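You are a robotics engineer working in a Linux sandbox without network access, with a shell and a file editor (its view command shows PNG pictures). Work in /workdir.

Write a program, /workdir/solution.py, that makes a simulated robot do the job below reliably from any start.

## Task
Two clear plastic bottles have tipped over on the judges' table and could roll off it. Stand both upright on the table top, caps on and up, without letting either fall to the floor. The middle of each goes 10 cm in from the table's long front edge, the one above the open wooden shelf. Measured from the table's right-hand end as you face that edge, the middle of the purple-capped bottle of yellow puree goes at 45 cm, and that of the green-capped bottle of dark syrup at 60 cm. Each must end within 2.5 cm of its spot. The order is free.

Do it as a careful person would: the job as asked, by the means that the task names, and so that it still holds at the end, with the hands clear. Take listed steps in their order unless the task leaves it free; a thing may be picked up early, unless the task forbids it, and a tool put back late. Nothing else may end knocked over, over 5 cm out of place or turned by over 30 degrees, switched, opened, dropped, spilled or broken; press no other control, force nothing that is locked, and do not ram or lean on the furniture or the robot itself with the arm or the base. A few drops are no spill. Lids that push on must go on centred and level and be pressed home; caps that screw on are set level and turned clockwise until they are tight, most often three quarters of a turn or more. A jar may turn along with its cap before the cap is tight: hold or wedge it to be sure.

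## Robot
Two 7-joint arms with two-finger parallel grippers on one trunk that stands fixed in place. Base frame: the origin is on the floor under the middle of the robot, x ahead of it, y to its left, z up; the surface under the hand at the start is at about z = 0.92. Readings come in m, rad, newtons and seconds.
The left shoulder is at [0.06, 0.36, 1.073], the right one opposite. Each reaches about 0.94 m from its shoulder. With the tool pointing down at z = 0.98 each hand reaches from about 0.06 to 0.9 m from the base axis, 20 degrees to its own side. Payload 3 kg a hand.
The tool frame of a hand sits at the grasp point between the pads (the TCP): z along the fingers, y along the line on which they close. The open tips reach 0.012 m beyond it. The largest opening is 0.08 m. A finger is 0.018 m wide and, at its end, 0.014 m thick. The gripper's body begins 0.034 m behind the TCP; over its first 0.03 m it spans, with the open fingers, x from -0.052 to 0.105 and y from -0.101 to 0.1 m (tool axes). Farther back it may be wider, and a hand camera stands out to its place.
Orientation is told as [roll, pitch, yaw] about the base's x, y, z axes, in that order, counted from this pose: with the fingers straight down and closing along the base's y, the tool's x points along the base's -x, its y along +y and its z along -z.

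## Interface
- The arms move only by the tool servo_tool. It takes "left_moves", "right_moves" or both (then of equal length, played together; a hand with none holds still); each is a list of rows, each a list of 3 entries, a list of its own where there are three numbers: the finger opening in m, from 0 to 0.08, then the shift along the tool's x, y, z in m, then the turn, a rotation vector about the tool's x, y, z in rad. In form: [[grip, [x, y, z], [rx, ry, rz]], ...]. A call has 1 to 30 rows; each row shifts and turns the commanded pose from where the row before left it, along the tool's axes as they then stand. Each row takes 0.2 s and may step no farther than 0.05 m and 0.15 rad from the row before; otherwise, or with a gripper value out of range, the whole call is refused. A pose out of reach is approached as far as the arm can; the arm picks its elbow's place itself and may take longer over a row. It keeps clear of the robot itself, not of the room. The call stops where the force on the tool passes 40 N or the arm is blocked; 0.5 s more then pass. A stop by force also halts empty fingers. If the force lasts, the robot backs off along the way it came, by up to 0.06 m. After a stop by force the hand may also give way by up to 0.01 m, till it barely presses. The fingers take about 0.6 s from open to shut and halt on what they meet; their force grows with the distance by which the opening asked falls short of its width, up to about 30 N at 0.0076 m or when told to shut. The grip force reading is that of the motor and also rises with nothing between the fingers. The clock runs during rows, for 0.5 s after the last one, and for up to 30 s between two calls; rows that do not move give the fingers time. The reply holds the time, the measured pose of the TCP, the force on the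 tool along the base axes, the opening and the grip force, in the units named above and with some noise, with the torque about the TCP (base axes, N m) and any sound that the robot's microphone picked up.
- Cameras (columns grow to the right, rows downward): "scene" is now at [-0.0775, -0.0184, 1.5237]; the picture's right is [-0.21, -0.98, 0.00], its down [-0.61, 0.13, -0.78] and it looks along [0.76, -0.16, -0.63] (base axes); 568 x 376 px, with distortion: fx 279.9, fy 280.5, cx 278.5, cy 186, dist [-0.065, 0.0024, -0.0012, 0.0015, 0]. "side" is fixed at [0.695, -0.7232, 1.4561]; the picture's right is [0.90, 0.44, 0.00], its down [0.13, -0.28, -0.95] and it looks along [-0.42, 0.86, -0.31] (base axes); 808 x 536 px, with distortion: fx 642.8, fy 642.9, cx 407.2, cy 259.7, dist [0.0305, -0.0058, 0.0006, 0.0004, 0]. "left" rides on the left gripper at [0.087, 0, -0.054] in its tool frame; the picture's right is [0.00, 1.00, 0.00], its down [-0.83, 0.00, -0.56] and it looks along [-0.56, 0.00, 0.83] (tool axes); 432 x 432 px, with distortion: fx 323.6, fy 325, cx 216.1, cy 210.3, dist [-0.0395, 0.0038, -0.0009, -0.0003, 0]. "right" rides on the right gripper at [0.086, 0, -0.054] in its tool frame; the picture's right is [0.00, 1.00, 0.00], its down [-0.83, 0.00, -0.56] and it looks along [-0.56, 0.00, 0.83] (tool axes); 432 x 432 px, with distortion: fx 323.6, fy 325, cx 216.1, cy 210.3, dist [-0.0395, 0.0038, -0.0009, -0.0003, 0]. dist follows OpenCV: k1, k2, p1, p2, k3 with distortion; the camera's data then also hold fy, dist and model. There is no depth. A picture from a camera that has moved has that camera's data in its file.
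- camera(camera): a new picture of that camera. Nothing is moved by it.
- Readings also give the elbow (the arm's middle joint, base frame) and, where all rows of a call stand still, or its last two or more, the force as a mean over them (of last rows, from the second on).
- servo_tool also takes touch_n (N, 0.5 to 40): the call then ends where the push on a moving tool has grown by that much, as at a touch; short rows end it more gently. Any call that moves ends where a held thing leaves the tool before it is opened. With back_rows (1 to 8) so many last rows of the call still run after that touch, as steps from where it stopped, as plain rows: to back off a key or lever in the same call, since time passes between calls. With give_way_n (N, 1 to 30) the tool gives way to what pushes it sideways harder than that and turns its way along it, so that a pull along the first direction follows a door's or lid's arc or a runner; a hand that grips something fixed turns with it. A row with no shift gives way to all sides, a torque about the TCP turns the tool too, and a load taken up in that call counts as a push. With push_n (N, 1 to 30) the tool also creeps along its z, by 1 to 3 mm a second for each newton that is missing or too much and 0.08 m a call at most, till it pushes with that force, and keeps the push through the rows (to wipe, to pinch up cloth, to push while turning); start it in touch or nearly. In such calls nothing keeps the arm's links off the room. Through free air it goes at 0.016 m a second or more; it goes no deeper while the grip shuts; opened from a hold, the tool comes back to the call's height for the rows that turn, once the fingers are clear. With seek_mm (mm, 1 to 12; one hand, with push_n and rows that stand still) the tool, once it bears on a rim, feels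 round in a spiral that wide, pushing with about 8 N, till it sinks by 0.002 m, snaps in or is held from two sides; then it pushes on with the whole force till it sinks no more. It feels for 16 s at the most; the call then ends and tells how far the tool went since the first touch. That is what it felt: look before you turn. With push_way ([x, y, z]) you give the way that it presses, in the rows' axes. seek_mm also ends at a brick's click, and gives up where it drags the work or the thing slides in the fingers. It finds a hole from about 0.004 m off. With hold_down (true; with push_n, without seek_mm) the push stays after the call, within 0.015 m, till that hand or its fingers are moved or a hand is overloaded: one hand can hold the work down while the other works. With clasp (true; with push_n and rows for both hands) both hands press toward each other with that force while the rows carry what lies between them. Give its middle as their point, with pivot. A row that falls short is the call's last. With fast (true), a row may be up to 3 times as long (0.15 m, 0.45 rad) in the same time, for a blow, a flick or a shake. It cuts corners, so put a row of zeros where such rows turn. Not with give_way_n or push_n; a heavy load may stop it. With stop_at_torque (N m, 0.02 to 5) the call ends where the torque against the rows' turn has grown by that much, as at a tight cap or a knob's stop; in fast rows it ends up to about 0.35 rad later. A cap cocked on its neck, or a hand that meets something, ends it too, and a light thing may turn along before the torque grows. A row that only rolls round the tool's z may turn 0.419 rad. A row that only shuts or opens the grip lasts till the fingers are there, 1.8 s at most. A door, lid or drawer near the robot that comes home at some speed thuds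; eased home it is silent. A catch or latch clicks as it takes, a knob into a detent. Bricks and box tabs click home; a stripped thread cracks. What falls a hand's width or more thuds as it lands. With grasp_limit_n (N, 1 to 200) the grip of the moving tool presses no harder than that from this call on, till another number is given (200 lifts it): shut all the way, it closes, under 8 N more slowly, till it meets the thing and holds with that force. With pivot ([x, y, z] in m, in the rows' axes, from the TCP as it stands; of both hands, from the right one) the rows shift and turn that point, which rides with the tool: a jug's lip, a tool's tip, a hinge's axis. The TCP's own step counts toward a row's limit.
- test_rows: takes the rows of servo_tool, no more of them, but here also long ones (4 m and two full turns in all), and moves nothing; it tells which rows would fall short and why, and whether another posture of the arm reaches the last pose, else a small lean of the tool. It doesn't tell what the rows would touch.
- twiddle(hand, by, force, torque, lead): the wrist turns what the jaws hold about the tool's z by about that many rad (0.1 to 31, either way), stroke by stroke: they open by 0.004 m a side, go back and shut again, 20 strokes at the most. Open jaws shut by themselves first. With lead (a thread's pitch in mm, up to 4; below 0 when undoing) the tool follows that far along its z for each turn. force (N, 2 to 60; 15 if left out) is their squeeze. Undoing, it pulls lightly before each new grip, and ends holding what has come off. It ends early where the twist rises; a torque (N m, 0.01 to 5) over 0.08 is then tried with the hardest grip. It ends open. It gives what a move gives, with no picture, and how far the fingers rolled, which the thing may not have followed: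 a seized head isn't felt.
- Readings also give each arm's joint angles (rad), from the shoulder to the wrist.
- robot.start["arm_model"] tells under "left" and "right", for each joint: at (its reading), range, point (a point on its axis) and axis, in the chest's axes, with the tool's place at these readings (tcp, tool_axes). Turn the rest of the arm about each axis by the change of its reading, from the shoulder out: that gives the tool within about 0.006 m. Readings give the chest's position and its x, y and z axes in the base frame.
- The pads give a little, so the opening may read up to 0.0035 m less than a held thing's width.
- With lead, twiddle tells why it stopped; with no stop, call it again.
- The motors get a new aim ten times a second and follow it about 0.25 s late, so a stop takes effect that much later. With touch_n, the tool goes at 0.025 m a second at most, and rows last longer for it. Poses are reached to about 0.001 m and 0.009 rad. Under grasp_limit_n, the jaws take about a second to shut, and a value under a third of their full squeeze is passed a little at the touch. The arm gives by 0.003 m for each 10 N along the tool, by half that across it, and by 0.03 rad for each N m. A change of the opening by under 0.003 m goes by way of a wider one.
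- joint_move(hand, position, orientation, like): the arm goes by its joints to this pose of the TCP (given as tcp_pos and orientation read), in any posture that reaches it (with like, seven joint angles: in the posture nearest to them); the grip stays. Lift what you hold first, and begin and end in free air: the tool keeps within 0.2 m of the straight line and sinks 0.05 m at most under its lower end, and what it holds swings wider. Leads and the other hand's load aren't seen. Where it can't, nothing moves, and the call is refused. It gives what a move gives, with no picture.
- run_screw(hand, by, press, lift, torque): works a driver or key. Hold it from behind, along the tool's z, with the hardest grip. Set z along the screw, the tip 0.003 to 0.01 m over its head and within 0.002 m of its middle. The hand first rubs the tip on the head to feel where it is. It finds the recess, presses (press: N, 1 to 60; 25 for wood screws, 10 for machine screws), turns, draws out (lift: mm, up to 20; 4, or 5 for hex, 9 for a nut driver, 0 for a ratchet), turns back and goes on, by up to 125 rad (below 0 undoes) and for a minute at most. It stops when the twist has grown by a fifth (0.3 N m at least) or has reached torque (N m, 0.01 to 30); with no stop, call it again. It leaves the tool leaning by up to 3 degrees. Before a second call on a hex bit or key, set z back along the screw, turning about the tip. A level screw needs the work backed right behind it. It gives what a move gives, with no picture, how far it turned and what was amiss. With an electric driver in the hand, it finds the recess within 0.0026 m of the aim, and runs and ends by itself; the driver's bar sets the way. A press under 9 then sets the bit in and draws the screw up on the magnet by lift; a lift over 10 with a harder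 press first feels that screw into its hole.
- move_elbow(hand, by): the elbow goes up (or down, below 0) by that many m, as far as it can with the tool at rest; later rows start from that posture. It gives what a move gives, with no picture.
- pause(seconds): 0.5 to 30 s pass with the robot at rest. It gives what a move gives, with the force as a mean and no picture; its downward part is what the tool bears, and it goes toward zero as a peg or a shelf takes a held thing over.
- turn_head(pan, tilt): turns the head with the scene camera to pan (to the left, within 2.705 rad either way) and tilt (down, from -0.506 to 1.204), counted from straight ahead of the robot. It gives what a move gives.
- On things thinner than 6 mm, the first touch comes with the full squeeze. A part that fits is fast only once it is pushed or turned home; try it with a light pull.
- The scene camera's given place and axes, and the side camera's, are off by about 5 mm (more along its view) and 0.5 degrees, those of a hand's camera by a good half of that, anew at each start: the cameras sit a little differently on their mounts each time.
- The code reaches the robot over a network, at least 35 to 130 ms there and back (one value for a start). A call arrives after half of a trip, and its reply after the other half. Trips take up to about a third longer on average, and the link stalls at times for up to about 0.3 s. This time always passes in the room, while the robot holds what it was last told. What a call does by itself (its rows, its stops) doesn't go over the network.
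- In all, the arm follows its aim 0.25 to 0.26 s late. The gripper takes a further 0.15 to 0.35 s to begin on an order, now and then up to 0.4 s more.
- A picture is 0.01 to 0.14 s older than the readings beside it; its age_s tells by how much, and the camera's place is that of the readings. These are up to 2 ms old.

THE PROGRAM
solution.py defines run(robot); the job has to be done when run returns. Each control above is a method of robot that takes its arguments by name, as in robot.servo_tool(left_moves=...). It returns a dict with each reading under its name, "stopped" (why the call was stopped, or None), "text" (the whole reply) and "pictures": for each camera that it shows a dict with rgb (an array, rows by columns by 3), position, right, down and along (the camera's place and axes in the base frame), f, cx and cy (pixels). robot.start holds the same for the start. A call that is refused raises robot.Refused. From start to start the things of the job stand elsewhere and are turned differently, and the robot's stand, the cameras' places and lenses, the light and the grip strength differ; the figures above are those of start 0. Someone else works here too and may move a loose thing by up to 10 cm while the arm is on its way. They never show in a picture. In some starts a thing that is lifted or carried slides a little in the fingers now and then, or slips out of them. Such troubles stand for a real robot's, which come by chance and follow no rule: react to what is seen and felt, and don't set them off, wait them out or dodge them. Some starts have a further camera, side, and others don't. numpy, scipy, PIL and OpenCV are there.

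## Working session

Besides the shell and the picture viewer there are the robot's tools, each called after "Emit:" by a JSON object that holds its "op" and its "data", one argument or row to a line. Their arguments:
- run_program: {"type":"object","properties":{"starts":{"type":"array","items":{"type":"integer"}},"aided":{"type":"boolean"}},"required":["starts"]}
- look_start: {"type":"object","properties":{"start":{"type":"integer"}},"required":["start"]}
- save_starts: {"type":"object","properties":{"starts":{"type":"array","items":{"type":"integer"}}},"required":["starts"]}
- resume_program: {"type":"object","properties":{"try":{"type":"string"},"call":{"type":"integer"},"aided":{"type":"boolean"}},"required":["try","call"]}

Start 0 reads:
time: 0.0
left_tcp_pos: [0.4422, 0.1995, 1.3931]
left_orientation: [0.0, 0.0, 0.0]
left_force: [-0.5, 0.4, 0.1]
left_torque: [0.03, 0.01, 0.03]
left_opening: 0.08
left_gripper_force: 0.0
left_joint angles: [0.168, -0.295, 0.171, 1.534, 0.052, 1.897, 0.347]
left_elbow: [0.046, 0.3504, 1.4002]
right_tcp_pos: [0.4194, -0.2441, 1.4172]
right_orientation: [0.0, 0.0, 0.0]
right_force: [0.3, 0.3, -0.2]
right_torque: [0.01, 0.02, -0.01]
right_opening: 0.0798
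right_gripper_force: 0.1
right_joint angles: [0.112, -0.356, 0.134, 1.52, 0.051, 1.974, 0.26]
right_elbow: [0.027, -0.3542, 1.3945]
chest position: [0.0002, -0.0, 1.0732]
chest axes: [[1.0, -0.0002, 0.0], [0.0002, 1.0, 0.0], [0.0, 0.0, 1.0]]
head pan, tilt: [-0.209, 0.679]
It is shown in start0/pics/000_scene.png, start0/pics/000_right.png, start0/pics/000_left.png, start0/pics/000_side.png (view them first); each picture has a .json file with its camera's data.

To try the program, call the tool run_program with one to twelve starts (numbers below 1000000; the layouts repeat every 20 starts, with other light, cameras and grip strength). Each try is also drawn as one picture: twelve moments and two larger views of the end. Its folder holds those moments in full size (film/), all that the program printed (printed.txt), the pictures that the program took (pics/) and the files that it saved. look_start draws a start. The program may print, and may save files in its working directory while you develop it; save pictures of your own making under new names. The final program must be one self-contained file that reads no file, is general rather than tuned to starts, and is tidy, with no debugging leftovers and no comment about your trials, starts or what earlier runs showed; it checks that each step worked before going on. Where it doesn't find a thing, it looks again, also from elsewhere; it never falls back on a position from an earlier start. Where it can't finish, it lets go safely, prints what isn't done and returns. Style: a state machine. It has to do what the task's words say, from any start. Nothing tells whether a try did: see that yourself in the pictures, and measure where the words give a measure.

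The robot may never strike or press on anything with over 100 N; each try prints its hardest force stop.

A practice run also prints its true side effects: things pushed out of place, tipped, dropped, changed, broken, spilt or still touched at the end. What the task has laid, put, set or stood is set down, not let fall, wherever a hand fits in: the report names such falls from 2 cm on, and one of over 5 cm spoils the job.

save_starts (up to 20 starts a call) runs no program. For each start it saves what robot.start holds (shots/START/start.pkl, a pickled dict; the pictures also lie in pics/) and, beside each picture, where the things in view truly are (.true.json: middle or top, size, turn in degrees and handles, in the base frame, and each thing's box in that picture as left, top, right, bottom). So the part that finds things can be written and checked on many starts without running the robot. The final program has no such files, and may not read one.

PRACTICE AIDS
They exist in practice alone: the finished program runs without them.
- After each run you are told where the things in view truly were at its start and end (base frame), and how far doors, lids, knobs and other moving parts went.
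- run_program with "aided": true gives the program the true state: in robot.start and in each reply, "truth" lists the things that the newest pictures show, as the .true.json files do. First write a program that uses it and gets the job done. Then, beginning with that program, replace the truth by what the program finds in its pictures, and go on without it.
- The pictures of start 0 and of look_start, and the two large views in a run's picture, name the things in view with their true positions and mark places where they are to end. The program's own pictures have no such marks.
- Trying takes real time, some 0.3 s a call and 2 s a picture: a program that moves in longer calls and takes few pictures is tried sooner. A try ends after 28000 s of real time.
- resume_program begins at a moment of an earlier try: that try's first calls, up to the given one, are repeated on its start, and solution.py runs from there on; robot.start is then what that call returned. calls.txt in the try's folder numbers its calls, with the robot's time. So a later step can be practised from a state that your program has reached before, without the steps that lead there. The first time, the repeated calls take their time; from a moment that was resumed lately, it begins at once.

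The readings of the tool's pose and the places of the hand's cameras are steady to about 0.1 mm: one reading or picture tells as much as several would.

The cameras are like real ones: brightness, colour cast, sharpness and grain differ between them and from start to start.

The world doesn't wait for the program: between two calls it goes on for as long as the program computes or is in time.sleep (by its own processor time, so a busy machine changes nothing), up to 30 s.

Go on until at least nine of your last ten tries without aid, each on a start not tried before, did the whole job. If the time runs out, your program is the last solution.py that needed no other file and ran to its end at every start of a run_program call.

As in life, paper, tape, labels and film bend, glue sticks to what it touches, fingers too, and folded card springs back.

```bash
cd /workdir; ls -laR . | head -50; for f in start0/pics/*.json; do echo $f; cat $f; echo; done; nproc; free -g; python3 -V; pip list 2>/dev/null
```

```text
.:
total 16
drwxr-xr-x  4 agent agent 4096 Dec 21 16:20 .
drwxr-xr-x 22 root  root  4096 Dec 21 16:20 ..
drwxr-xr-x  2 agent agent 4096 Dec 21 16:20 pics
drwxr-xr-x  3 agent agent 4096 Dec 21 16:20 start0

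./pics:
total 8
drwxr-xr-x 2 agent agent 4096 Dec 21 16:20 .
drwxr-xr-x 4 agent agent 4096 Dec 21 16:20 ..

./start0:
total 12
drwxr-xr-x 3 agent agent 4096 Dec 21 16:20 .
drwxr-xr-x 4 agent agent 4096 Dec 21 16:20 ..
drwxr-xr-x 2 agent agent 4096 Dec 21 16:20 pics

./start0/pics:
total 1244
drwxr-xr-x 2 agent agent   4096 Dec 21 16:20 .
drwxr-xr-x 3 agent agent   4096 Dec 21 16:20 ..
-rw-r--r-- 1 agent agent    274 Jan  1  1970 000_left.json
-rw-r--r-- 1 agent agent 246873 Jan  1  1970 000_left.png
-rw-r--r-- 1 agent agent    275 Jan  1  1970 000_right.json
-rw-r--r-- 1 agent agent 219668 Jan  1  1970 000_right.png
-rw-r--r-- 1 agent agent    278 Jan  1  1970 000_scene.json
-rw-r--r-- 1 agent agent 275131 Jan  1  1970 000_scene.png
-rw-r--r-- 1 agent agent    275 Jan  1  1970 000_side.json
-rw-r--r-- 1 agent agent 499175 Jan  1  1970 000_side.png
start0/pics/000_left.json
{"position": [0.3552, 0.1995, 1.447], "right": [-0.0001, 1.0, 0.0012], "down": [0.8273, -0.0006, 0.5617], "along": [0.5617, 0.001, -0.8273], "f": 323.6, "cx": 216.1, "cy": 210.3, "fy": 325.0, "dist": [-0.0395, 0.0038, -0.0009, -0.0003, 0], "model": "radial", "age_s": 0.051}
start0/pics/000_right.json
{"position": [0.3335, -0.2448, 1.4713], "right": [0.0002, 1.0, 0.0013], "down": [0.8274, -0.0008, 0.5617], "along": [0.5617, 0.001, -0.8274], "f": 323.6, "cx": 216.1, "cy": 210.3, "fy": 325.0, "dist": [-0.0395, 0.0038, -0.0009, -0.0003, 0], "model": "radial", "age_s": 0.035}
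start0/pics/000_scene.json
{"position": [-0.0775, -0.0184, 1.5237], "right": [-0.2081, -0.9781, 0.0], "down": [-0.6144, 0.1307, -0.7781], "along": [0.761, -0.1619, -0.6282], "f": 279.9, "cx": 278.5, "cy": 186.0, "fy": 280.5, "dist": [-0.065, 0.0024, -0.0012, 0.0015, 0], "model": "radial", "age_s": 0.028}
start0/pics/000_side.json
{"position": [0.695, -0.7232, 1.4561], "right": [0.8997, 0.4365, 0.0], "down": [0.1343, -0.2769, -0.9515], "along": [-0.4153, 0.8561, -0.3077], "f": 642.8, "cx": 407.2, "cy": 259.7, "fy": 642.9, "dist": [0.0305, -0.0058, 0.0006, 0.0004, 0], "model": "radial", "age_s": 0.018}
2
               total        used        free      shared  buff/cache   available
Mem:               3           0           3           0           0           3
Swap:              0           0           0
Python 3.13.15
```

View /workdir/start0/pics/000_scene.png

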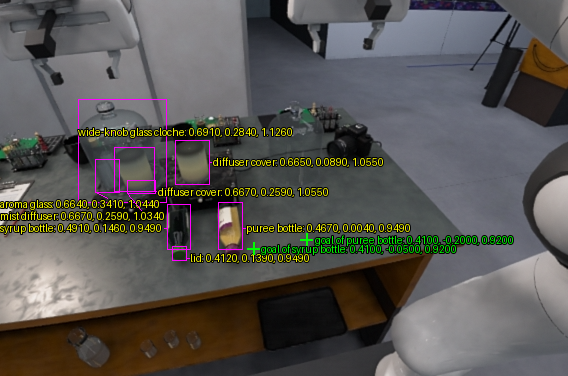

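View /workdir/start0/pics/000_side.png

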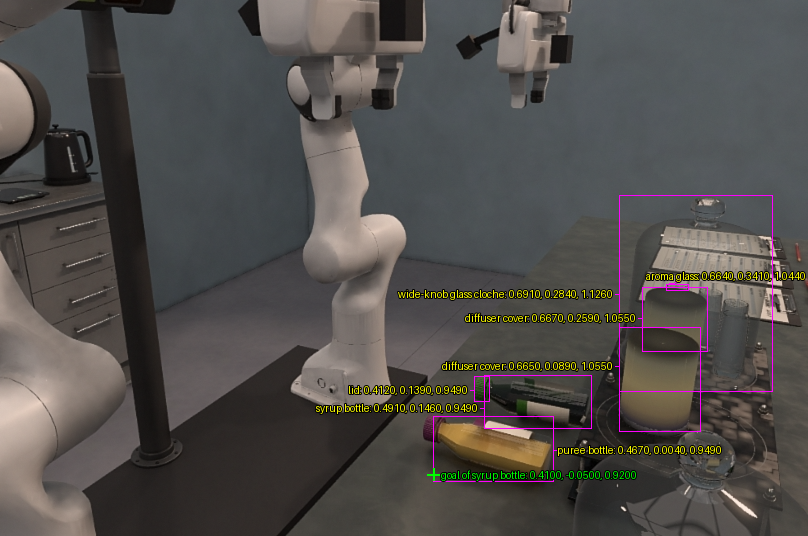

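View /workdir/start0/pics/000_left.png

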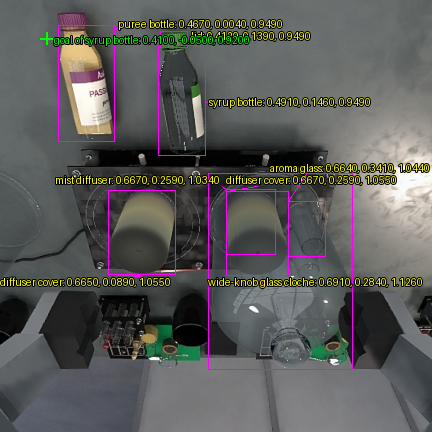

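View /workdir/start0/pics/000_right.png

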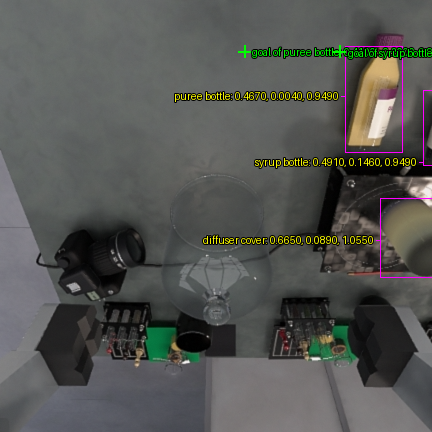

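Emit:
{"op": "save_starts", "data": {
  "starts": [0,1,2,3,4,5,6,7,8,9,10,11,12,13,14,15,16,17,18,19]
}}

```text
shots/0: start.pkl, pics/000_scene.true.json, pics/000_right.true.json, pics/000_left.true.json, pics/000_side.true.json
shots/1: start.pkl, pics/000_scene.true.json, pics/000_right.true.json, pics/000_left.true.json, pics/000_side.true.json
shots/2: start.pkl, pics/000_scene.true.json, pics/000_right.true.json, pics/000_left.true.json, pics/000_side.true.json
shots/3: start.pkl, pics/000_scene.true.json, pics/000_right.true.json, pics/000_left.true.json, pics/000_side.true.json
shots/4: start.pkl, pics/000_scene.true.json, pics/000_right.true.json, pics/000_left.true.json, pics/000_side.true.json
shots/5: start.pkl, pics/000_scene.true.json, pics/000_right.true.json, pics/000_left.true.json, pics/000_side.true.json
shots/6: start.pkl, pics/000_scene.true.json, pics/000_right.true.json, pics/000_left.true.json, pics/000_side.true.json
shots/7: start.pkl, pics/000_scene.true.json, pics/000_right.true.json, pics/000_left.true.json, pics/000_side.true.json
shots/8: start.pkl, pics/000_scene.true.json, pics/000_right.true.json, pics/000_left.true.json, pics/000_side.true.json
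shots/9: start.pkl, pics/000_scene.true.json, pics/000_right.true.json, pics/000_left.true.json, pics/000_side.true.json
shots/10: start.pkl, pics/000_scene.true.json, pics/000_right.true.json, pics/000_left.true.json, pics/000_side.true.json
shots/11: start.pkl, pics/000_scene.true.json, pics/000_right.true.json, pics/000_left.true.json, pics/000_side.true.json
shots/12: start.pkl, pics/000_scene.true.json, pics/000_right.true.json, pics/000_left.true.json, pics/000_side.true.json
shots/13: start.pkl, pics/000_scene.true.json, pics/000_right.true.json, pics/000_left.true.json, pics/000_side.true.json
shots/14: start.pkl, pics/000_scene.true.json, pics/000_right.true.json, pics/000_left.true.json, pics/000_side.true.json
shots/15: start.pkl, pics/000_scene.true.json, pics/000_right.true.json, pics/000_left.true.json, pics/000_side.true.json
shots/16: start.pkl, pics/000_scene.true.json, pics/000_right.true.json, pics/000_left.true.json, pics/000_side.true.json
shots/17: start.pkl, pics/000_scene.true.json, pics/000_right.true.json, pics/000_left.true.json, pics/000_side.true.json
shots/18: start.pkl, pics/000_scene.true.json, pics/000_right.true.json, pics/000_left.true.json, pics/000_side.true.json
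shots/19: start.pkl, pics/000_scene.true.json, pics/000_right.true.json, pics/000_left.true.json, pics/000_side.true.json
```

```bash
cd /workdir; ls shots/0 shots/0/pics; cat shots/0/pics/000_scene.true.json; echo; python3 -c "
import pickle,pprint
d=pickle.load(open('shots/0/start.pkl','rb'))
for k,v in d.items():
    if k=='pictures':
        for c,p in v.items():
            print(c,{a:(b if a!='rgb' else b.shape) for a,b in p.items()})
    else:
        print(k,':',v)
"
```

```text
shots/0:
pics
start.pkl

shots/0/pics:
000_left.json
000_left.png
000_left.true.json
000_right.json
000_right.png
000_right.true.json
000_scene.json
000_scene.png
000_scene.true.json
000_side.json
000_side.png
000_side.true.json
{"time_s": 0.0, "things": [{"name": "puree bottle", "centre": [0.467, 0.004, 0.949], "size": [0.058, 0.058, 0.168], "yaw": -90.0, "tilt": 90, "foot_top_z": [0.912, 0.986], "box": [218, 202, 242, 249]}, {"name": "table front edge", "top": [0.435, 0.33, 0.92], "size": [1.8, 0.23], "yaw": -90.0}, {"name": "syrup bottle", "centre": [0.491, 0.146, 0.949], "size": [0.058, 0.058, 0.168], "yaw": -85.0, "tilt": 90, "foot_top_z": [0.913, 0.985], "box": [167, 204, 190, 249]}, {"name": "wide-knob glass cloche", "centre": [0.691, 0.284, 1.126], "size": [0.193, 0.193, 0.261], "yaw": -90.0, "tilt": 0, "foot_top_z": [0.995, 1.256], "handles": [[0.691, 0.284, 1.24]], "box": [78, 99, 166, 202]}, {"name": "diffuser cover", "centre": [0.667, 0.259, 1.055], "size": [0.084, 0.082, 0.104], "yaw": -90.0, "tilt": 0, "foot_top_z": [1.003, 1.107], "box": [114, 147, 154, 191]}, {"name": "diffuser cover", "centre": [0.665, 0.089, 1.055], "size": [0.084, 0.082, 0.104], "yaw": -90.0, "tilt": 0, "foot_top_z": [1.003, 1.107], "box": [175, 140, 209, 184]}, {"name": "aroma glass", "centre": [0.664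, 0.341, 1.044], "size": [0.039, 0.039, 0.098], "yaw": -90.0, "tilt": 0, "foot_top_z": [0.995, 1.093], "box": [95, 159, 119, 192]}, {"name": "mist diffuser", "centre": [0.667, 0.259, 1.034], "size": [0.084, 0.084, 0.078], "yaw": -90.0, "tilt": 0, "foot_top_z": [0.995, 1.073], "box": [127, 180, 155, 193]}, {"name": "lid", "centre": [0.412, 0.139, 0.949], "size": [0.036, 0.036, 0.016], "yaw": -85.0, "tilt": 90, "foot_top_z": [0.927, 0.971], "box": [172, 246, 186, 260]}]}
stopped : None
text : time: 0.0
left_tcp_pos: [0.4422, 0.1995, 1.3931]
left_orientation: [0.0, 0.0, 0.0]
left_force: [-0.5, 0.4, 0.1]
left_torque: [0.03, 0.01, 0.03]
left_opening: 0.08
left_gripper_force: 0.0
left_joint angles: [0.168, -0.295, 0.171, 1.534, 0.052, 1.897, 0.347]
left_elbow: [0.046, 0.3504, 1.4002]
right_tcp_pos: [0.4194, -0.2441, 1.4172]
right_orientation: [0.0, 0.0, 0.0]
right_force: [0.3, 0.3, -0.2]
right_torque: [0.01, 0.02, -0.01]
right_opening: 0.0798
right_gripper_force: 0.1
right_joint angles: [0.112, -0.356, 0.134, 1.52, 0.051, 1.974, 0.26]
right_elbow: [0.027, -0.3542, 1.3945]
chest position: [0.0002, -0.0, 1.0732]
chest axes: [[1.0, -0.0002, 0.0], [0.0002, 1.0, 0.0], [0.0, 0.0, 1.0]]
head pan, tilt: [-0.209, 0.679]
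time : 0.0
left_tcp_pos : [0.4422, 0.1995, 1.3931]
left_orientation : [0.0, 0.0, 0.0]
left_force : [-0.5, 0.4, 0.1]
left_torque : [0.03, 0.01, 0.03]
left_opening : 0.08
left_gripper_force : 0.0
left_joint angles : [0.168, -0.295, 0.171, 1.534, 0.052, 1.897, 0.347]
left_elbow : [0.046, 0.3504, 1.4002]
right_tcp_pos : [0.4194, -0.2441, 1.4172]
right_orientation : [0.0, 0.0, 0.0]
right_force : [0.3, 0.3, -0.2]
right_torque : [0.01, 0.02, -0.01]
right_opening : 0.0798
right_gripper_force : 0.1
right_joint angles : [0.112, -0.356, 0.134, 1.52, 0.051, 1.974, 0.26]
right_elbow : [0.027, -0.3542, 1.3945]
chest position : [0.0002, -0.0, 1.0732]
chest axes : [[1.0, -0.0002, 0.0], [0.0002, 1.0, 0.0], [0.0, 0.0, 1.0]]
head pan, tilt : [-0.209, 0.679]
scene {'position': array([-0.0775, -0.0184,  1.5237]), 'right': array([-0.2081, -0.9781,  0.    ]), 'down': array([-0.6144,  0.1307, -0.7781]), 'along': array([ 0.761 , -0.1619, -0.6282]), 'f': 279.9, 'cx': 278.5, 'cy': 186.0, 'fy': 280.5, 'dist': array([-0.065 ,  0.0024, -0.0012,  0.0015,  0.    ]), 'model': 'radial', 'age_s': 0.028, 'rgb': (376, 568, 3)}
right {'position': array([ 0.3335, -0.2448,  1.4713]), 'right': array([2.0e-04, 1.0e+00, 1.3e-03]), 'down': array([ 8.274e-01, -8.000e-04,  5.617e-01]), 'along': array([ 0.5617,  0.001 , -0.8274]), 'f': 323.6, 'cx': 216.1, 'cy': 210.3, 'fy': 325.0, 'dist': array([-0.0395,  0.0038, -0.0009, -0.0003,  0.    ]), 'model': 'radial', 'age_s': 0.035, 'rgb': (432, 432, 3)}
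left {'position': array([0.3552, 0.1995, 1.447 ]), 'right': array([-1.0e-04,  1.0e+00,  1.2e-03]), 'down': array([ 8.273e-01, -6.000e-04,  5.617e-01]), 'along': array([ 0.5617,  0.001 , -0.8273]), 'f': 323.6, 'cx': 216.1, 'cy': 210.3, 'fy': 325.0, 'dist': array([-0.0395,  0.0038, -0.0009, -0.0003,  0.    ]), 'model': 'radial', 'age_s': 0.051, 'rgb': (432, 432, 3)}
side {'position': array([ 0.695 , -0.7232,  1.4561]), 'right': array([0.8997, 0.4365, 0.    ]), 'down': array([ 0.1343, -0.2769, -0.9515]), 'along': array([-0.4153,  0.8561, -0.3077]), 'f': 642.8, 'cx': 407.2, 'cy': 259.7, 'fy': 642.9, 'dist': array([ 0.0305, -0.0058,  0.0006,  0.0004,  0.    ]), 'model': 'radial', 'age_s': 0.018, 'rgb': (536, 808, 3)}
arm_model : {'left': {'at': [0.16685, -0.29496, 0.17122, 1.53502, 0.05236, 1.89717, 0.34732], 'range': [[-2.86234, 2.86234], [-1.72788, 1.72788], [-2.86234, 2.86234], [0.10472, 3.03687], [-2.86234, 2.86234], [-0.57596, 3.12414], [-3.64774, 2.07694]], 'point': [[0.06, 0.36, 0.0], [0.06, 0.36, 0.0], [-0.0306, 0.3753, 0.3023], [0.0438, 0.3485, 0.326], [0.3594, 0.2295, 0.5271], [0.3594, 0.2295, 0.5271], [0.4422, 0.1996, 0.4201]], 'axis': [[0.0, 0.0, -1.0], [0.1661, 0.9861, 0.0], [0.2867, -0.0483, -0.9568], [0.3244, 0.9446, 0.0495], [-0.8906, 0.3226, -0.3206], [0.3406, 0.9402, 0.0], [0.0, 0.0, 1.0]], 'slides': [False, False, False, False, False, False, False], 'tcp': [0.4422, 0.1996, 0.3201], 'tool_axes': [[-1.0, 0.0002, 0.0], [0.0002, 1.0, 0.0], [0.0, 0.0, -1.0]]}, 'right': {'at': [0.1124, -0.35622, 0.13491, 1.51966, 0.05114, 1.97467, 0.25936], 'range': [[-2.86234, 2.86234], [-1.72788, 1.72788], [-2.86234, 2.86234], [0.10472, 3.03687], [-2.86234, 2.86234], [-0.57596, 3.12414], [-3.64774, 2.07694]], 'point': [[0.06, -0.36, 0.0], [0.06, -0.36, 0.0], [-0.0495, -0.3724,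 0.2962], [0.0254, -0.3527, 0.3247], [0.3343, -0.2665, 0.5514], [0.3343, -0.2665, 0.5514], [0.4194, -0.244, 0.4444]], 'axis': [[0.0, 0.0, 1.0], [-0.1121, 0.9937, 0.0], [-0.3466, -0.0391, 0.9372], [-0.2364, 0.9705, -0.0469], [0.8888, 0.2355, 0.3931], [-0.2561, 0.9666, 0.0], [0.0001, 0.0001, -1.0]], 'slides': [False, False, False, False, False, False, False], 'tcp': [0.4194, -0.244, 0.3444], 'tool_axes': [[-1.0, 0.0003, -0.0001], [0.0003, 1.0, 0.0001], [0.0001, 0.0001, -1.0]]}}
```

```bash
cd /workdir; python3 -c "
import numpy, scipy, cv2, PIL
print(numpy.__version__, scipy.__version__, cv2.__version__, PIL.__version__)
"; for i in $(seq 0 19); do ls shots/$i/pics | tr '\n' ' '; echo; done
```

```text
2.3.5 1.16.1 4.12.0 12.3.0
000_left.json 000_left.png 000_left.true.json 000_right.json 000_right.png 000_right.true.json 000_scene.json 000_scene.png 000_scene.true.json 000_side.json 000_side.png 000_side.true.json 
000_left.json 000_left.png 000_left.true.json 000_right.json 000_right.png 000_right.true.json 000_scene.json 000_scene.png 000_scene.true.json 000_side.json 000_side.png 000_side.true.json 
000_left.json 000_left.png 000_left.true.json 000_right.json 000_right.png 000_right.true.json 000_scene.json 000_scene.png 000_scene.true.json 000_side.json 000_side.png 000_side.true.json 
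000_left.json 000_left.png 000_left.true.json 000_right.json 000_right.png 000_right.true.json 000_scene.json 000_scene.png 000_scene.true.json 000_side.json 000_side.png 000_side.true.json 
000_left.json 000_left.png 000_left.true.json 000_right.json 000_right.png 000_right.true.json 000_scene.json 000_scene.png 000_scene.true.json 000_side.json 000_side.png 000_side.true.json 
000_left.json 000_left.png 000_left.true.json 000_right.json 000_right.png 000_right.true.json 000_scene.json 000_scene.png 000_scene.true.json 000_side.json 000_side.png 000_side.true.json 
000_left.json 000_left.png 000_left.true.json 000_right.json 000_right.png 000_right.true.json 000_scene.json 000_scene.png 000_scene.true.json 000_side.json 000_side.png 000_side.true.json 
000_left.json 000_left.png 000_left.true.json 000_right.json 000_right.png 000_right.true.json 000_scene.json 000_scene.png 000_scene.true.json 000_side.json 000_side.png 000_side.true.json 
000_left.json 000_left.png 000_left.true.json 000_right.json 000_right.png 000_right.true.json 000_scene.json 000_scene.png 000_scene.true.json 000_side.json 000_side.png 000_side.true.json 
000_left.json 000_left.png 000_left.true.json 000_right.json 000_right.png 000_right.true.json 000_scene.json 000_scene.png 000_scene.true.json 000_side.json 000_side.png 000_side.true.json 
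000_left.json 000_left.png 000_left.true.json 000_right.json 000_right.png 000_right.true.json 000_scene.json 000_scene.png 000_scene.true.json 000_side.json 000_side.png 000_side.true.json 
000_left.json 000_left.png 000_left.true.json 000_right.json 000_right.png 000_right.true.json 000_scene.json 000_scene.png 000_scene.true.json 000_side.json 000_side.png 000_side.true.json 
000_left.json 000_left.png 000_left.true.json 000_right.json 000_right.png 000_right.true.json 000_scene.json 000_scene.png 000_scene.true.json 000_side.json 000_side.png 000_side.true.json 
000_left.json 000_left.png 000_left.true.json 000_right.json 000_right.png 000_right.true.json 000_scene.json 000_scene.png 000_scene.true.json 000_side.json 000_side.png 000_side.true.json 
000_left.json 000_left.png 000_left.true.json 000_right.json 000_right.png 000_right.true.json 000_scene.json 000_scene.png 000_scene.true.json 000_side.json 000_side.png 000_side.true.json 
000_left.json 000_left.png 000_left.true.json 000_right.json 000_right.png 000_right.true.json 000_scene.json 000_scene.png 000_scene.true.json 000_side.json 000_side.png 000_side.true.json 
000_left.json 000_left.png 000_left.true.json 000_right.json 000_right.png 000_right.true.json 000_scene.json 000_scene.png 000_scene.true.json 000_side.json 000_side.png 000_side.true.json 
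000_left.json 000_left.png 000_left.true.json 000_right.json 000_right.png 000_right.true.json 000_scene.json 000_scene.png 000_scene.true.json 000_side.json 000_side.png 000_side.true.json 
000_left.json 000_left.png 000_left.true.json 000_right.json 000_right.png 000_right.true.json 000_scene.json 000_scene.png 000_scene.true.json 000_side.json 000_side.png 000_side.true.json 
000_left.json 000_left.png 000_left.true.json 000_right.json 000_right.png 000_right.true.json 000_scene.json 000_scene.png 000_scene.true.json 000_side.json 000_side.png 000_side.true.json 
```

```bash
cd /workdir; mkdir -p dev; cat > dev/summ.py <<'E'
import json,pickle,glob,sys
import numpy as np
for i in range(20):
    d=pickle.load(open(f'shots/{i}/start.pkl','rb'))
    th={}
    for f in glob.glob(f'shots/{i}/pics/*.true.json'):
        for t in json.load(open(f))['things']:
            th[(t['name'],tuple(t.get('centre',t.get('top'))))]=t
    print('---',i,list(d['pictures']),d['left_tcp_pos'],d['right_tcp_pos'],d['head pan, tilt'], d['pictures']['scene']['position'])
    for (n,c),t in sorted(th.items()):
        if 'bottle' in n or 'lid' in n or 'edge' in n or 'cloche' in n or i==0:
            print('   ',n,c,t['size'],t['yaw'],t.get('tilt'))
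E
python3 dev/summ.py
```

```text
--- 0 ['scene', 'right', 'left', 'side'] [0.4422, 0.1995, 1.3931] [0.4194, -0.2441, 1.4172] [-0.209, 0.679] [-0.0775 -0.0184  1.5237]
    aroma glass (0.664, 0.341, 1.044) [0.039, 0.039, 0.098] -90.0 0
    diffuser cover (0.665, 0.089, 1.055) [0.084, 0.082, 0.104] -90.0 0
    diffuser cover (0.667, 0.259, 1.055) [0.084, 0.082, 0.104] -90.0 0
    lid (0.412, 0.139, 0.949) [0.036, 0.036, 0.016] -85.0 90
    mist diffuser (0.667, 0.259, 1.034) [0.084, 0.084, 0.078] -90.0 0
    puree bottle (0.467, 0.004, 0.949) [0.058, 0.058, 0.168] -90.0 90
    syrup bottle (0.491, 0.146, 0.949) [0.058, 0.058, 0.168] -85.0 90
    table front edge (0.435, 0.33, 0.92) [1.8, 0.23] -90.0 None
    wide-knob glass cloche (0.691, 0.284, 1.126) [0.193, 0.193, 0.261] -90.0 0
--- 1 ['scene', 'right', 'left', 'side'] [0.5104, 0.1253, 1.3461] [0.4337, -0.2175, 1.3903] [-0.351, 0.798] [-0.0859 -0.0286  1.5136]
    puree bottle (0.367, -0.046, 0.949) [0.058, 0.058, 0.168] -90.0 90
    round-knob glass cloche (0.618, -0.296, 1.05) [0.193, 0.193, 0.261] -90.0 0
    syrup bottle (0.391, 0.096, 0.949) [0.058, 0.058, 0.168] -85.0 90
    table front edge (0.335, 0.28, 0.92) [1.8, 0.23] -90.0 None
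    wide-knob glass cloche (0.591, 0.234, 1.126) [0.193, 0.193, 0.261] -90.0 0
--- 2 ['scene', 'right', 'left', 'side'] [0.3938, 0.1152, 1.4231] [0.4869, -0.2536, 1.3795] [-0.361, 0.915] [-0.092  -0.0272  1.5042]
    puree bottle (0.417, -0.046, 0.949) [0.058, 0.058, 0.168] -90.0 90
    round-knob glass cloche (0.668, -0.296, 1.05) [0.193, 0.193, 0.261] -90.0 0
    syrup bottle (0.441, 0.096, 0.949) [0.058, 0.058, 0.168] -85.0 90
    table front edge (0.385, 0.28, 0.92) [1.8, 0.23] -90.0 None
    wide-knob glass cloche (0.641, 0.234, 1.126) [0.193, 0.193, 0.261] -90.0 0
--- 3 ['scene', 'right', 'left', 'side'] [0.3867, 0.1381, 1.4131] [0.3744, -0.1683, 1.4243] [-0.304, 0.689] [-0.08   -0.0263  1.5227]
    puree bottle (0.467, 0.003, 0.949) [0.058, 0.058, 0.168] -90.0 90
    syrup bottle (0.491, 0.147, 0.949) [0.058, 0.058, 0.168] -85.0 90
    table front edge (0.435, 0.33, 0.92) [1.8, 0.23] -90.0 None
    wide-knob glass cloche (0.691, 0.284, 1.126) [0.193, 0.193, 0.261] -90.0 0
--- 4 ['scene', 'right', 'left', 'side'] [0.4402, 0.204, 1.3877] [0.4431, -0.1983, 1.3804] [-0.262, 0.878] [-0.0877 -0.0204  1.507 ]
    puree bottle (0.417, 0.004, 0.949) [0.058, 0.058, 0.168] -90.0 90
    round-knob glass cloche (0.668, -0.246, 1.05) [0.193, 0.193, 0.261] -90.0 0
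    syrup bottle (0.441, 0.146, 0.949) [0.058, 0.058, 0.168] -85.0 90
    table front edge (0.385, 0.33, 0.92) [1.8, 0.23] -90.0 None
    wide-knob glass cloche (0.641, 0.284, 1.126) [0.193, 0.193, 0.261] -90.0 0
--- 5 ['scene', 'right', 'left', 'side'] [0.4325, 0.2201, 1.4246] [0.4497, -0.1819, 1.4048] [-0.115, 0.658] [-0.0753 -0.0102  1.5256]
    puree bottle (0.417, 0.054, 0.949) [0.058, 0.058, 0.168] -90.0 90
    round-knob glass cloche (0.668, -0.196, 1.05) [0.193, 0.193, 0.261] -90.0 0
    syrup bottle (0.441, 0.196, 0.949) [0.058, 0.058, 0.168] -85.0 90
    table front edge (0.385, 0.38, 0.92) [1.8, 0.23] -90.0 None
    wide-knob glass cloche (0.641, 0.334, 1.126) [0.193, 0.193, 0.261] -90.0 0
--- 6 ['scene', 'right', 'left', 'side'] [0.3848, 0.1434, 1.4173] [0.3623, -0.1929, 1.4438] [-0.36, 0.695] [-0.0818 -0.0309  1.5223]
    puree bottle (0.467, 0.004, 0.949) [0.058, 0.058, 0.168] -90.0 90
    syrup bottle (0.491, 0.146, 0.949) [0.058, 0.058, 0.168] -85.0 90
    table front edge (0.435, 0.33, 0.92) [1.8, 0.23] -90.0 None
    wide-knob glass cloche (0.691, 0.284, 1.126) [0.193, 0.193, 0.261] -90.0 0
--- 7 ['scene', 'right', 'left', 'side'] [0.4446, 0.1937, 1.3843] [0.4403, -0.2037, 1.3968] [-0.321, 0.801] [-0.0852 -0.0262  1.5132]
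    puree bottle (0.367, 0.004, 0.949) [0.058, 0.058, 0.168] -90.0 90
    round-knob glass cloche (0.618, -0.246, 1.05) [0.193, 0.193, 0.261] -90.0 0
    syrup bottle (0.391, 0.146, 0.949) [0.058, 0.058, 0.168] -85.0 90
    table front edge (0.335, 0.33, 0.92) [1.8, 0.23] -90.0 None
    wide-knob glass cloche (0.591, 0.284, 1.126) [0.193, 0.193, 0.261] -90.0 0
--- 8 ['scene', 'right', 'left', 'side'] [0.4487, 0.1847, 1.3518] [0.3695, -0.1786, 1.4462] [-0.426, 0.764] [-0.0867 -0.035   1.5162]
    lid (0.388, 0.003, 0.949) [0.036, 0.036, 0.016] -90.0 90
    lid (0.412, 0.14, 0.949) [0.036, 0.036, 0.016] -85.0 90
    puree bottle (0.467, 0.004, 0.949) [0.058, 0.058, 0.168] -90.0 90
    syrup bottle (0.491, 0.146, 0.949) [0.058, 0.058, 0.168] -85.0 90
    table front edge (0.435, 0.33, 0.92) [1.8, 0.23] -90.0 None
    wide-knob glass cloche (0.691, 0.284, 1.126) [0.193, 0.193, 0.261] -90.0 0
--- 9 ['scene', 'right', 'left', 'side'] [0.3825, 0.1488, 1.4407] [0.3614, -0.1942, 1.4387] [-0.393, 0.73] [-0.0842 -0.0331  1.5192]
    puree bottle (0.417, 0.003, 0.949) [0.058, 0.058, 0.168] -90.0 90
    syrup bottle (0.441, 0.147, 0.949) [0.058, 0.058, 0.168] -85.0 90
    table front edge (0.385, 0.33, 0.92) [1.8, 0.23] -90.0 None
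    wide-knob glass cloche (0.641, 0.284, 1.126) [0.193, 0.193, 0.261] -90.0 0
--- 10 ['scene', 'right', 'left', 'side'] [0.3676, 0.1826, 1.4462] [0.4341, -0.2164, 1.388] [-0.394, 0.855] [-0.09   -0.0309  1.5088]
    puree bottle (0.467, 0.004, 0.949) [0.058, 0.058, 0.168] -90.0 90
    round-knob glass cloche (0.718, -0.246, 1.05) [0.193, 0.193, 0.261] -90.0 0
    syrup bottle (0.491, 0.146, 0.949) [0.058, 0.058, 0.168] -85.0 90
    table front edge (0.435, 0.33, 0.92) [1.8, 0.23] -90.0 None
--- 11 ['scene', 'right', 'left', 'side'] [0.4855, 0.2291, 1.3836] [0.3258, -0.0816, 1.4286] [-0.169, 0.768] [-0.0805 -0.0143  1.516 ]
    lid (0.412, 0.19, 0.949) [0.036, 0.036, 0.016] -85.0 90
    puree bottle (0.467, 0.053, 0.949) [0.058, 0.058, 0.168] -90.0 90
    syrup bottle (0.491, 0.197, 0.949) [0.058, 0.058, 0.168] -85.0 90
    table front edge (0.435, 0.38, 0.92) [1.8, 0.23] -90.0 None
    wide-knob glass cloche (0.691, 0.334, 1.126) [0.193, 0.193, 0.261] -90.0 0
--- 12 ['scene', 'right', 'left', 'side'] [0.4406, 0.203, 1.4156] [0.4659, -0.1359, 1.3579] [-0.082, 0.848] [-0.0836 -0.0066  1.5094]
    puree bottle (0.367, 0.053, 0.949) [0.058, 0.058, 0.168] -90.0 90
    round-knob glass cloche (0.618, -0.196, 1.05) [0.193, 0.193, 0.261] -90.0 0
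    syrup bottle (0.391, 0.197, 0.949) [0.058, 0.058, 0.168] -85.0 90
    table front edge (0.335, 0.38, 0.92) [1.8, 0.23] -90.0 None
    wide-knob glass cloche (0.591, 0.334, 1.126) [0.193, 0.193, 0.261] -90.0 0
--- 13 ['scene', 'right', 'left', 'side'] [0.4215, 0.2401, 1.4359] [0.3216, -0.0967, 1.4363] [-0.173, 0.693] [-0.0774 -0.0151  1.5224]
    puree bottle (0.367, 0.054, 0.949) [0.058, 0.058, 0.168] -90.0 90
    syrup bottle (0.391, 0.196, 0.949) [0.058, 0.058, 0.168] -85.0 90
    table front edge (0.335, 0.38, 0.92) [1.8, 0.23] -90.0 None
    wide-knob glass cloche (0.591, 0.334, 1.126) [0.193, 0.193, 0.261] -90.0 0
--- 14 ['scene', 'right', 'left', 'side'] [0.4206, 0.2418, 1.4267] [0.3185, -0.1072, 1.4388] [-0.126, 0.621] [-0.0741 -0.0113  1.5289]
    puree bottle (0.467, 0.054, 0.949) [0.058, 0.058, 0.168] -90.0 90
    syrup bottle (0.491, 0.196, 0.949) [0.058, 0.058, 0.168] -85.0 90
    table front edge (0.435, 0.38, 0.92) [1.8, 0.23] -90.0 None
    wide-knob glass cloche (0.691, 0.334, 1.126) [0.193, 0.193, 0.261] -90.0 0
--- 15 ['scene', 'right', 'left', 'side'] [0.4727, 0.2638, 1.3507] [0.4732, -0.1069, 1.3542] [-0.333, 0.822] [-0.0865 -0.0268  1.5116]
    lid (0.362, 0.19, 0.949) [0.036, 0.036, 0.016] -85.0 90
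    puree bottle (0.417, 0.054, 0.949) [0.058, 0.058, 0.168] -90.0 90
    round-knob glass cloche (0.668, -0.196, 1.05) [0.193, 0.193, 0.261] -90.0 0
    syrup bottle (0.441, 0.196, 0.949) [0.058, 0.058, 0.168] -85.0 90
    table front edge (0.385, 0.38, 0.92) [1.8, 0.23] -90.0 None
    wide-knob glass cloche (0.641, 0.334, 1.126) [0.193, 0.193, 0.261] -90.0 0
--- 16 ['scene', 'right', 'left', 'side'] [0.3904, 0.1269, 1.4225] [0.3895, -0.289, 1.4174] [-0.4, 0.714] [-0.0837 -0.0338  1.5207]
    puree bottle (0.417, -0.047, 0.949) [0.058, 0.058, 0.168] -90.0 90
    syrup bottle (0.441, 0.1, 0.949) [0.058, 0.058, 0.168] -85.0 90
    table front edge (0.385, 0.28, 0.92) [1.8, 0.23] -90.0 None
    wide-knob glass cloche (0.641, 0.234, 1.126) [0.193, 0.193, 0.261] -90.0 0
--- 17 ['scene', 'right', 'left', 'side'] [0.4653, 0.1376, 1.3853] [0.4505, -0.2624, 1.3695] [-0.14, 0.763] [-0.0788 -0.012   1.5153]
    lid (0.362, 0.139, 0.949) [0.036, 0.036, 0.016] -85.0 90
    puree bottle (0.417, 0.003, 0.949) [0.058, 0.058, 0.168] -90.0 90
    round-knob glass cloche (0.668, -0.246, 1.05) [0.193, 0.193, 0.261] -90.0 0
    syrup bottle (0.441, 0.146, 0.949) [0.058, 0.058, 0.168] -85.0 90
    table front edge (0.385, 0.33, 0.92) [1.8, 0.23] -90.0 None
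    wide-knob glass cloche (0.641, 0.284, 1.126) [0.193, 0.193, 0.261] -90.0 0
--- 18 ['scene', 'right', 'left', 'side'] [0.4337, 0.2171, 1.4285] [0.3848, -0.143, 1.415] [-0.323, 0.649] [-0.079  -0.0284  1.5263]
    puree bottle (0.467, 0.004, 0.949) [0.058, 0.058, 0.168] -90.0 90
    syrup bottle (0.491, 0.146, 0.949) [0.058, 0.058, 0.168] -85.0 90
    table front edge (0.435, 0.33, 0.92) [1.8, 0.23] -90.0 None
    wide-knob glass cloche (0.691, 0.284, 1.126) [0.193, 0.193, 0.261] -90.0 0
--- 19 ['scene', 'right', 'left', 'side'] [0.467, 0.1319, 1.3889] [0.4481, -0.1862, 1.4001] [-0.387, 0.864] [-0.0902 -0.0301  1.5081]
    lid (0.412, 0.14, 0.949) [0.036, 0.036, 0.016] -85.0 90
    puree bottle (0.467, 0.004, 0.949) [0.058, 0.058, 0.168] -90.0 90
    round-knob glass cloche (0.718, -0.246, 1.05) [0.193, 0.193, 0.261] -90.0 0
    syrup bottle (0.491, 0.146, 0.949) [0.058, 0.058, 0.168] -85.0 90
    table front edge (0.435, 0.33, 0.92) [1.8, 0.23] -90.0 None
    wide-knob glass cloche (0.691, 0.284, 1.126) [0.193, 0.193, 0.261] -90.0 0
```

```bash
cd /workdir; cat > dev/mont.py <<'E'
import pickle,sys,cv2,numpy as np
cam=sys.argv[1]; ids=list(map(int,sys.argv[3:])); cols=int(sys.argv[2])
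ims=[]
for i in ids:
    d=pickle.load(open(f'shots/{i}/start.pkl','rb'))
    im=d['pictures'][cam]['rgb'][:,:,::-1].copy()
    cv2.putText(im,str(i),(5,20),0,0.7,(0,255,255),2)
    ims.append(im)
while len(ims)%cols: ims.append(ims[0]*0)
cv2.imwrite(f'dev/m_{cam}.png',np.vstack([np.hstack(ims[k:k+cols]) for k in range(0,len(ims),cols)]))
E
python3 dev/mont.py scene 3 0 1 2 3 4 5 6 7 8 9 10 11; python3 dev/mont.py left 4 0 1 2 3 4 5 6 7 8 9 10 11;python3 dev/mont.py right 4 0 1 2 3 4 5 6 7 8 9 10 11
```

```text
(no output)
```

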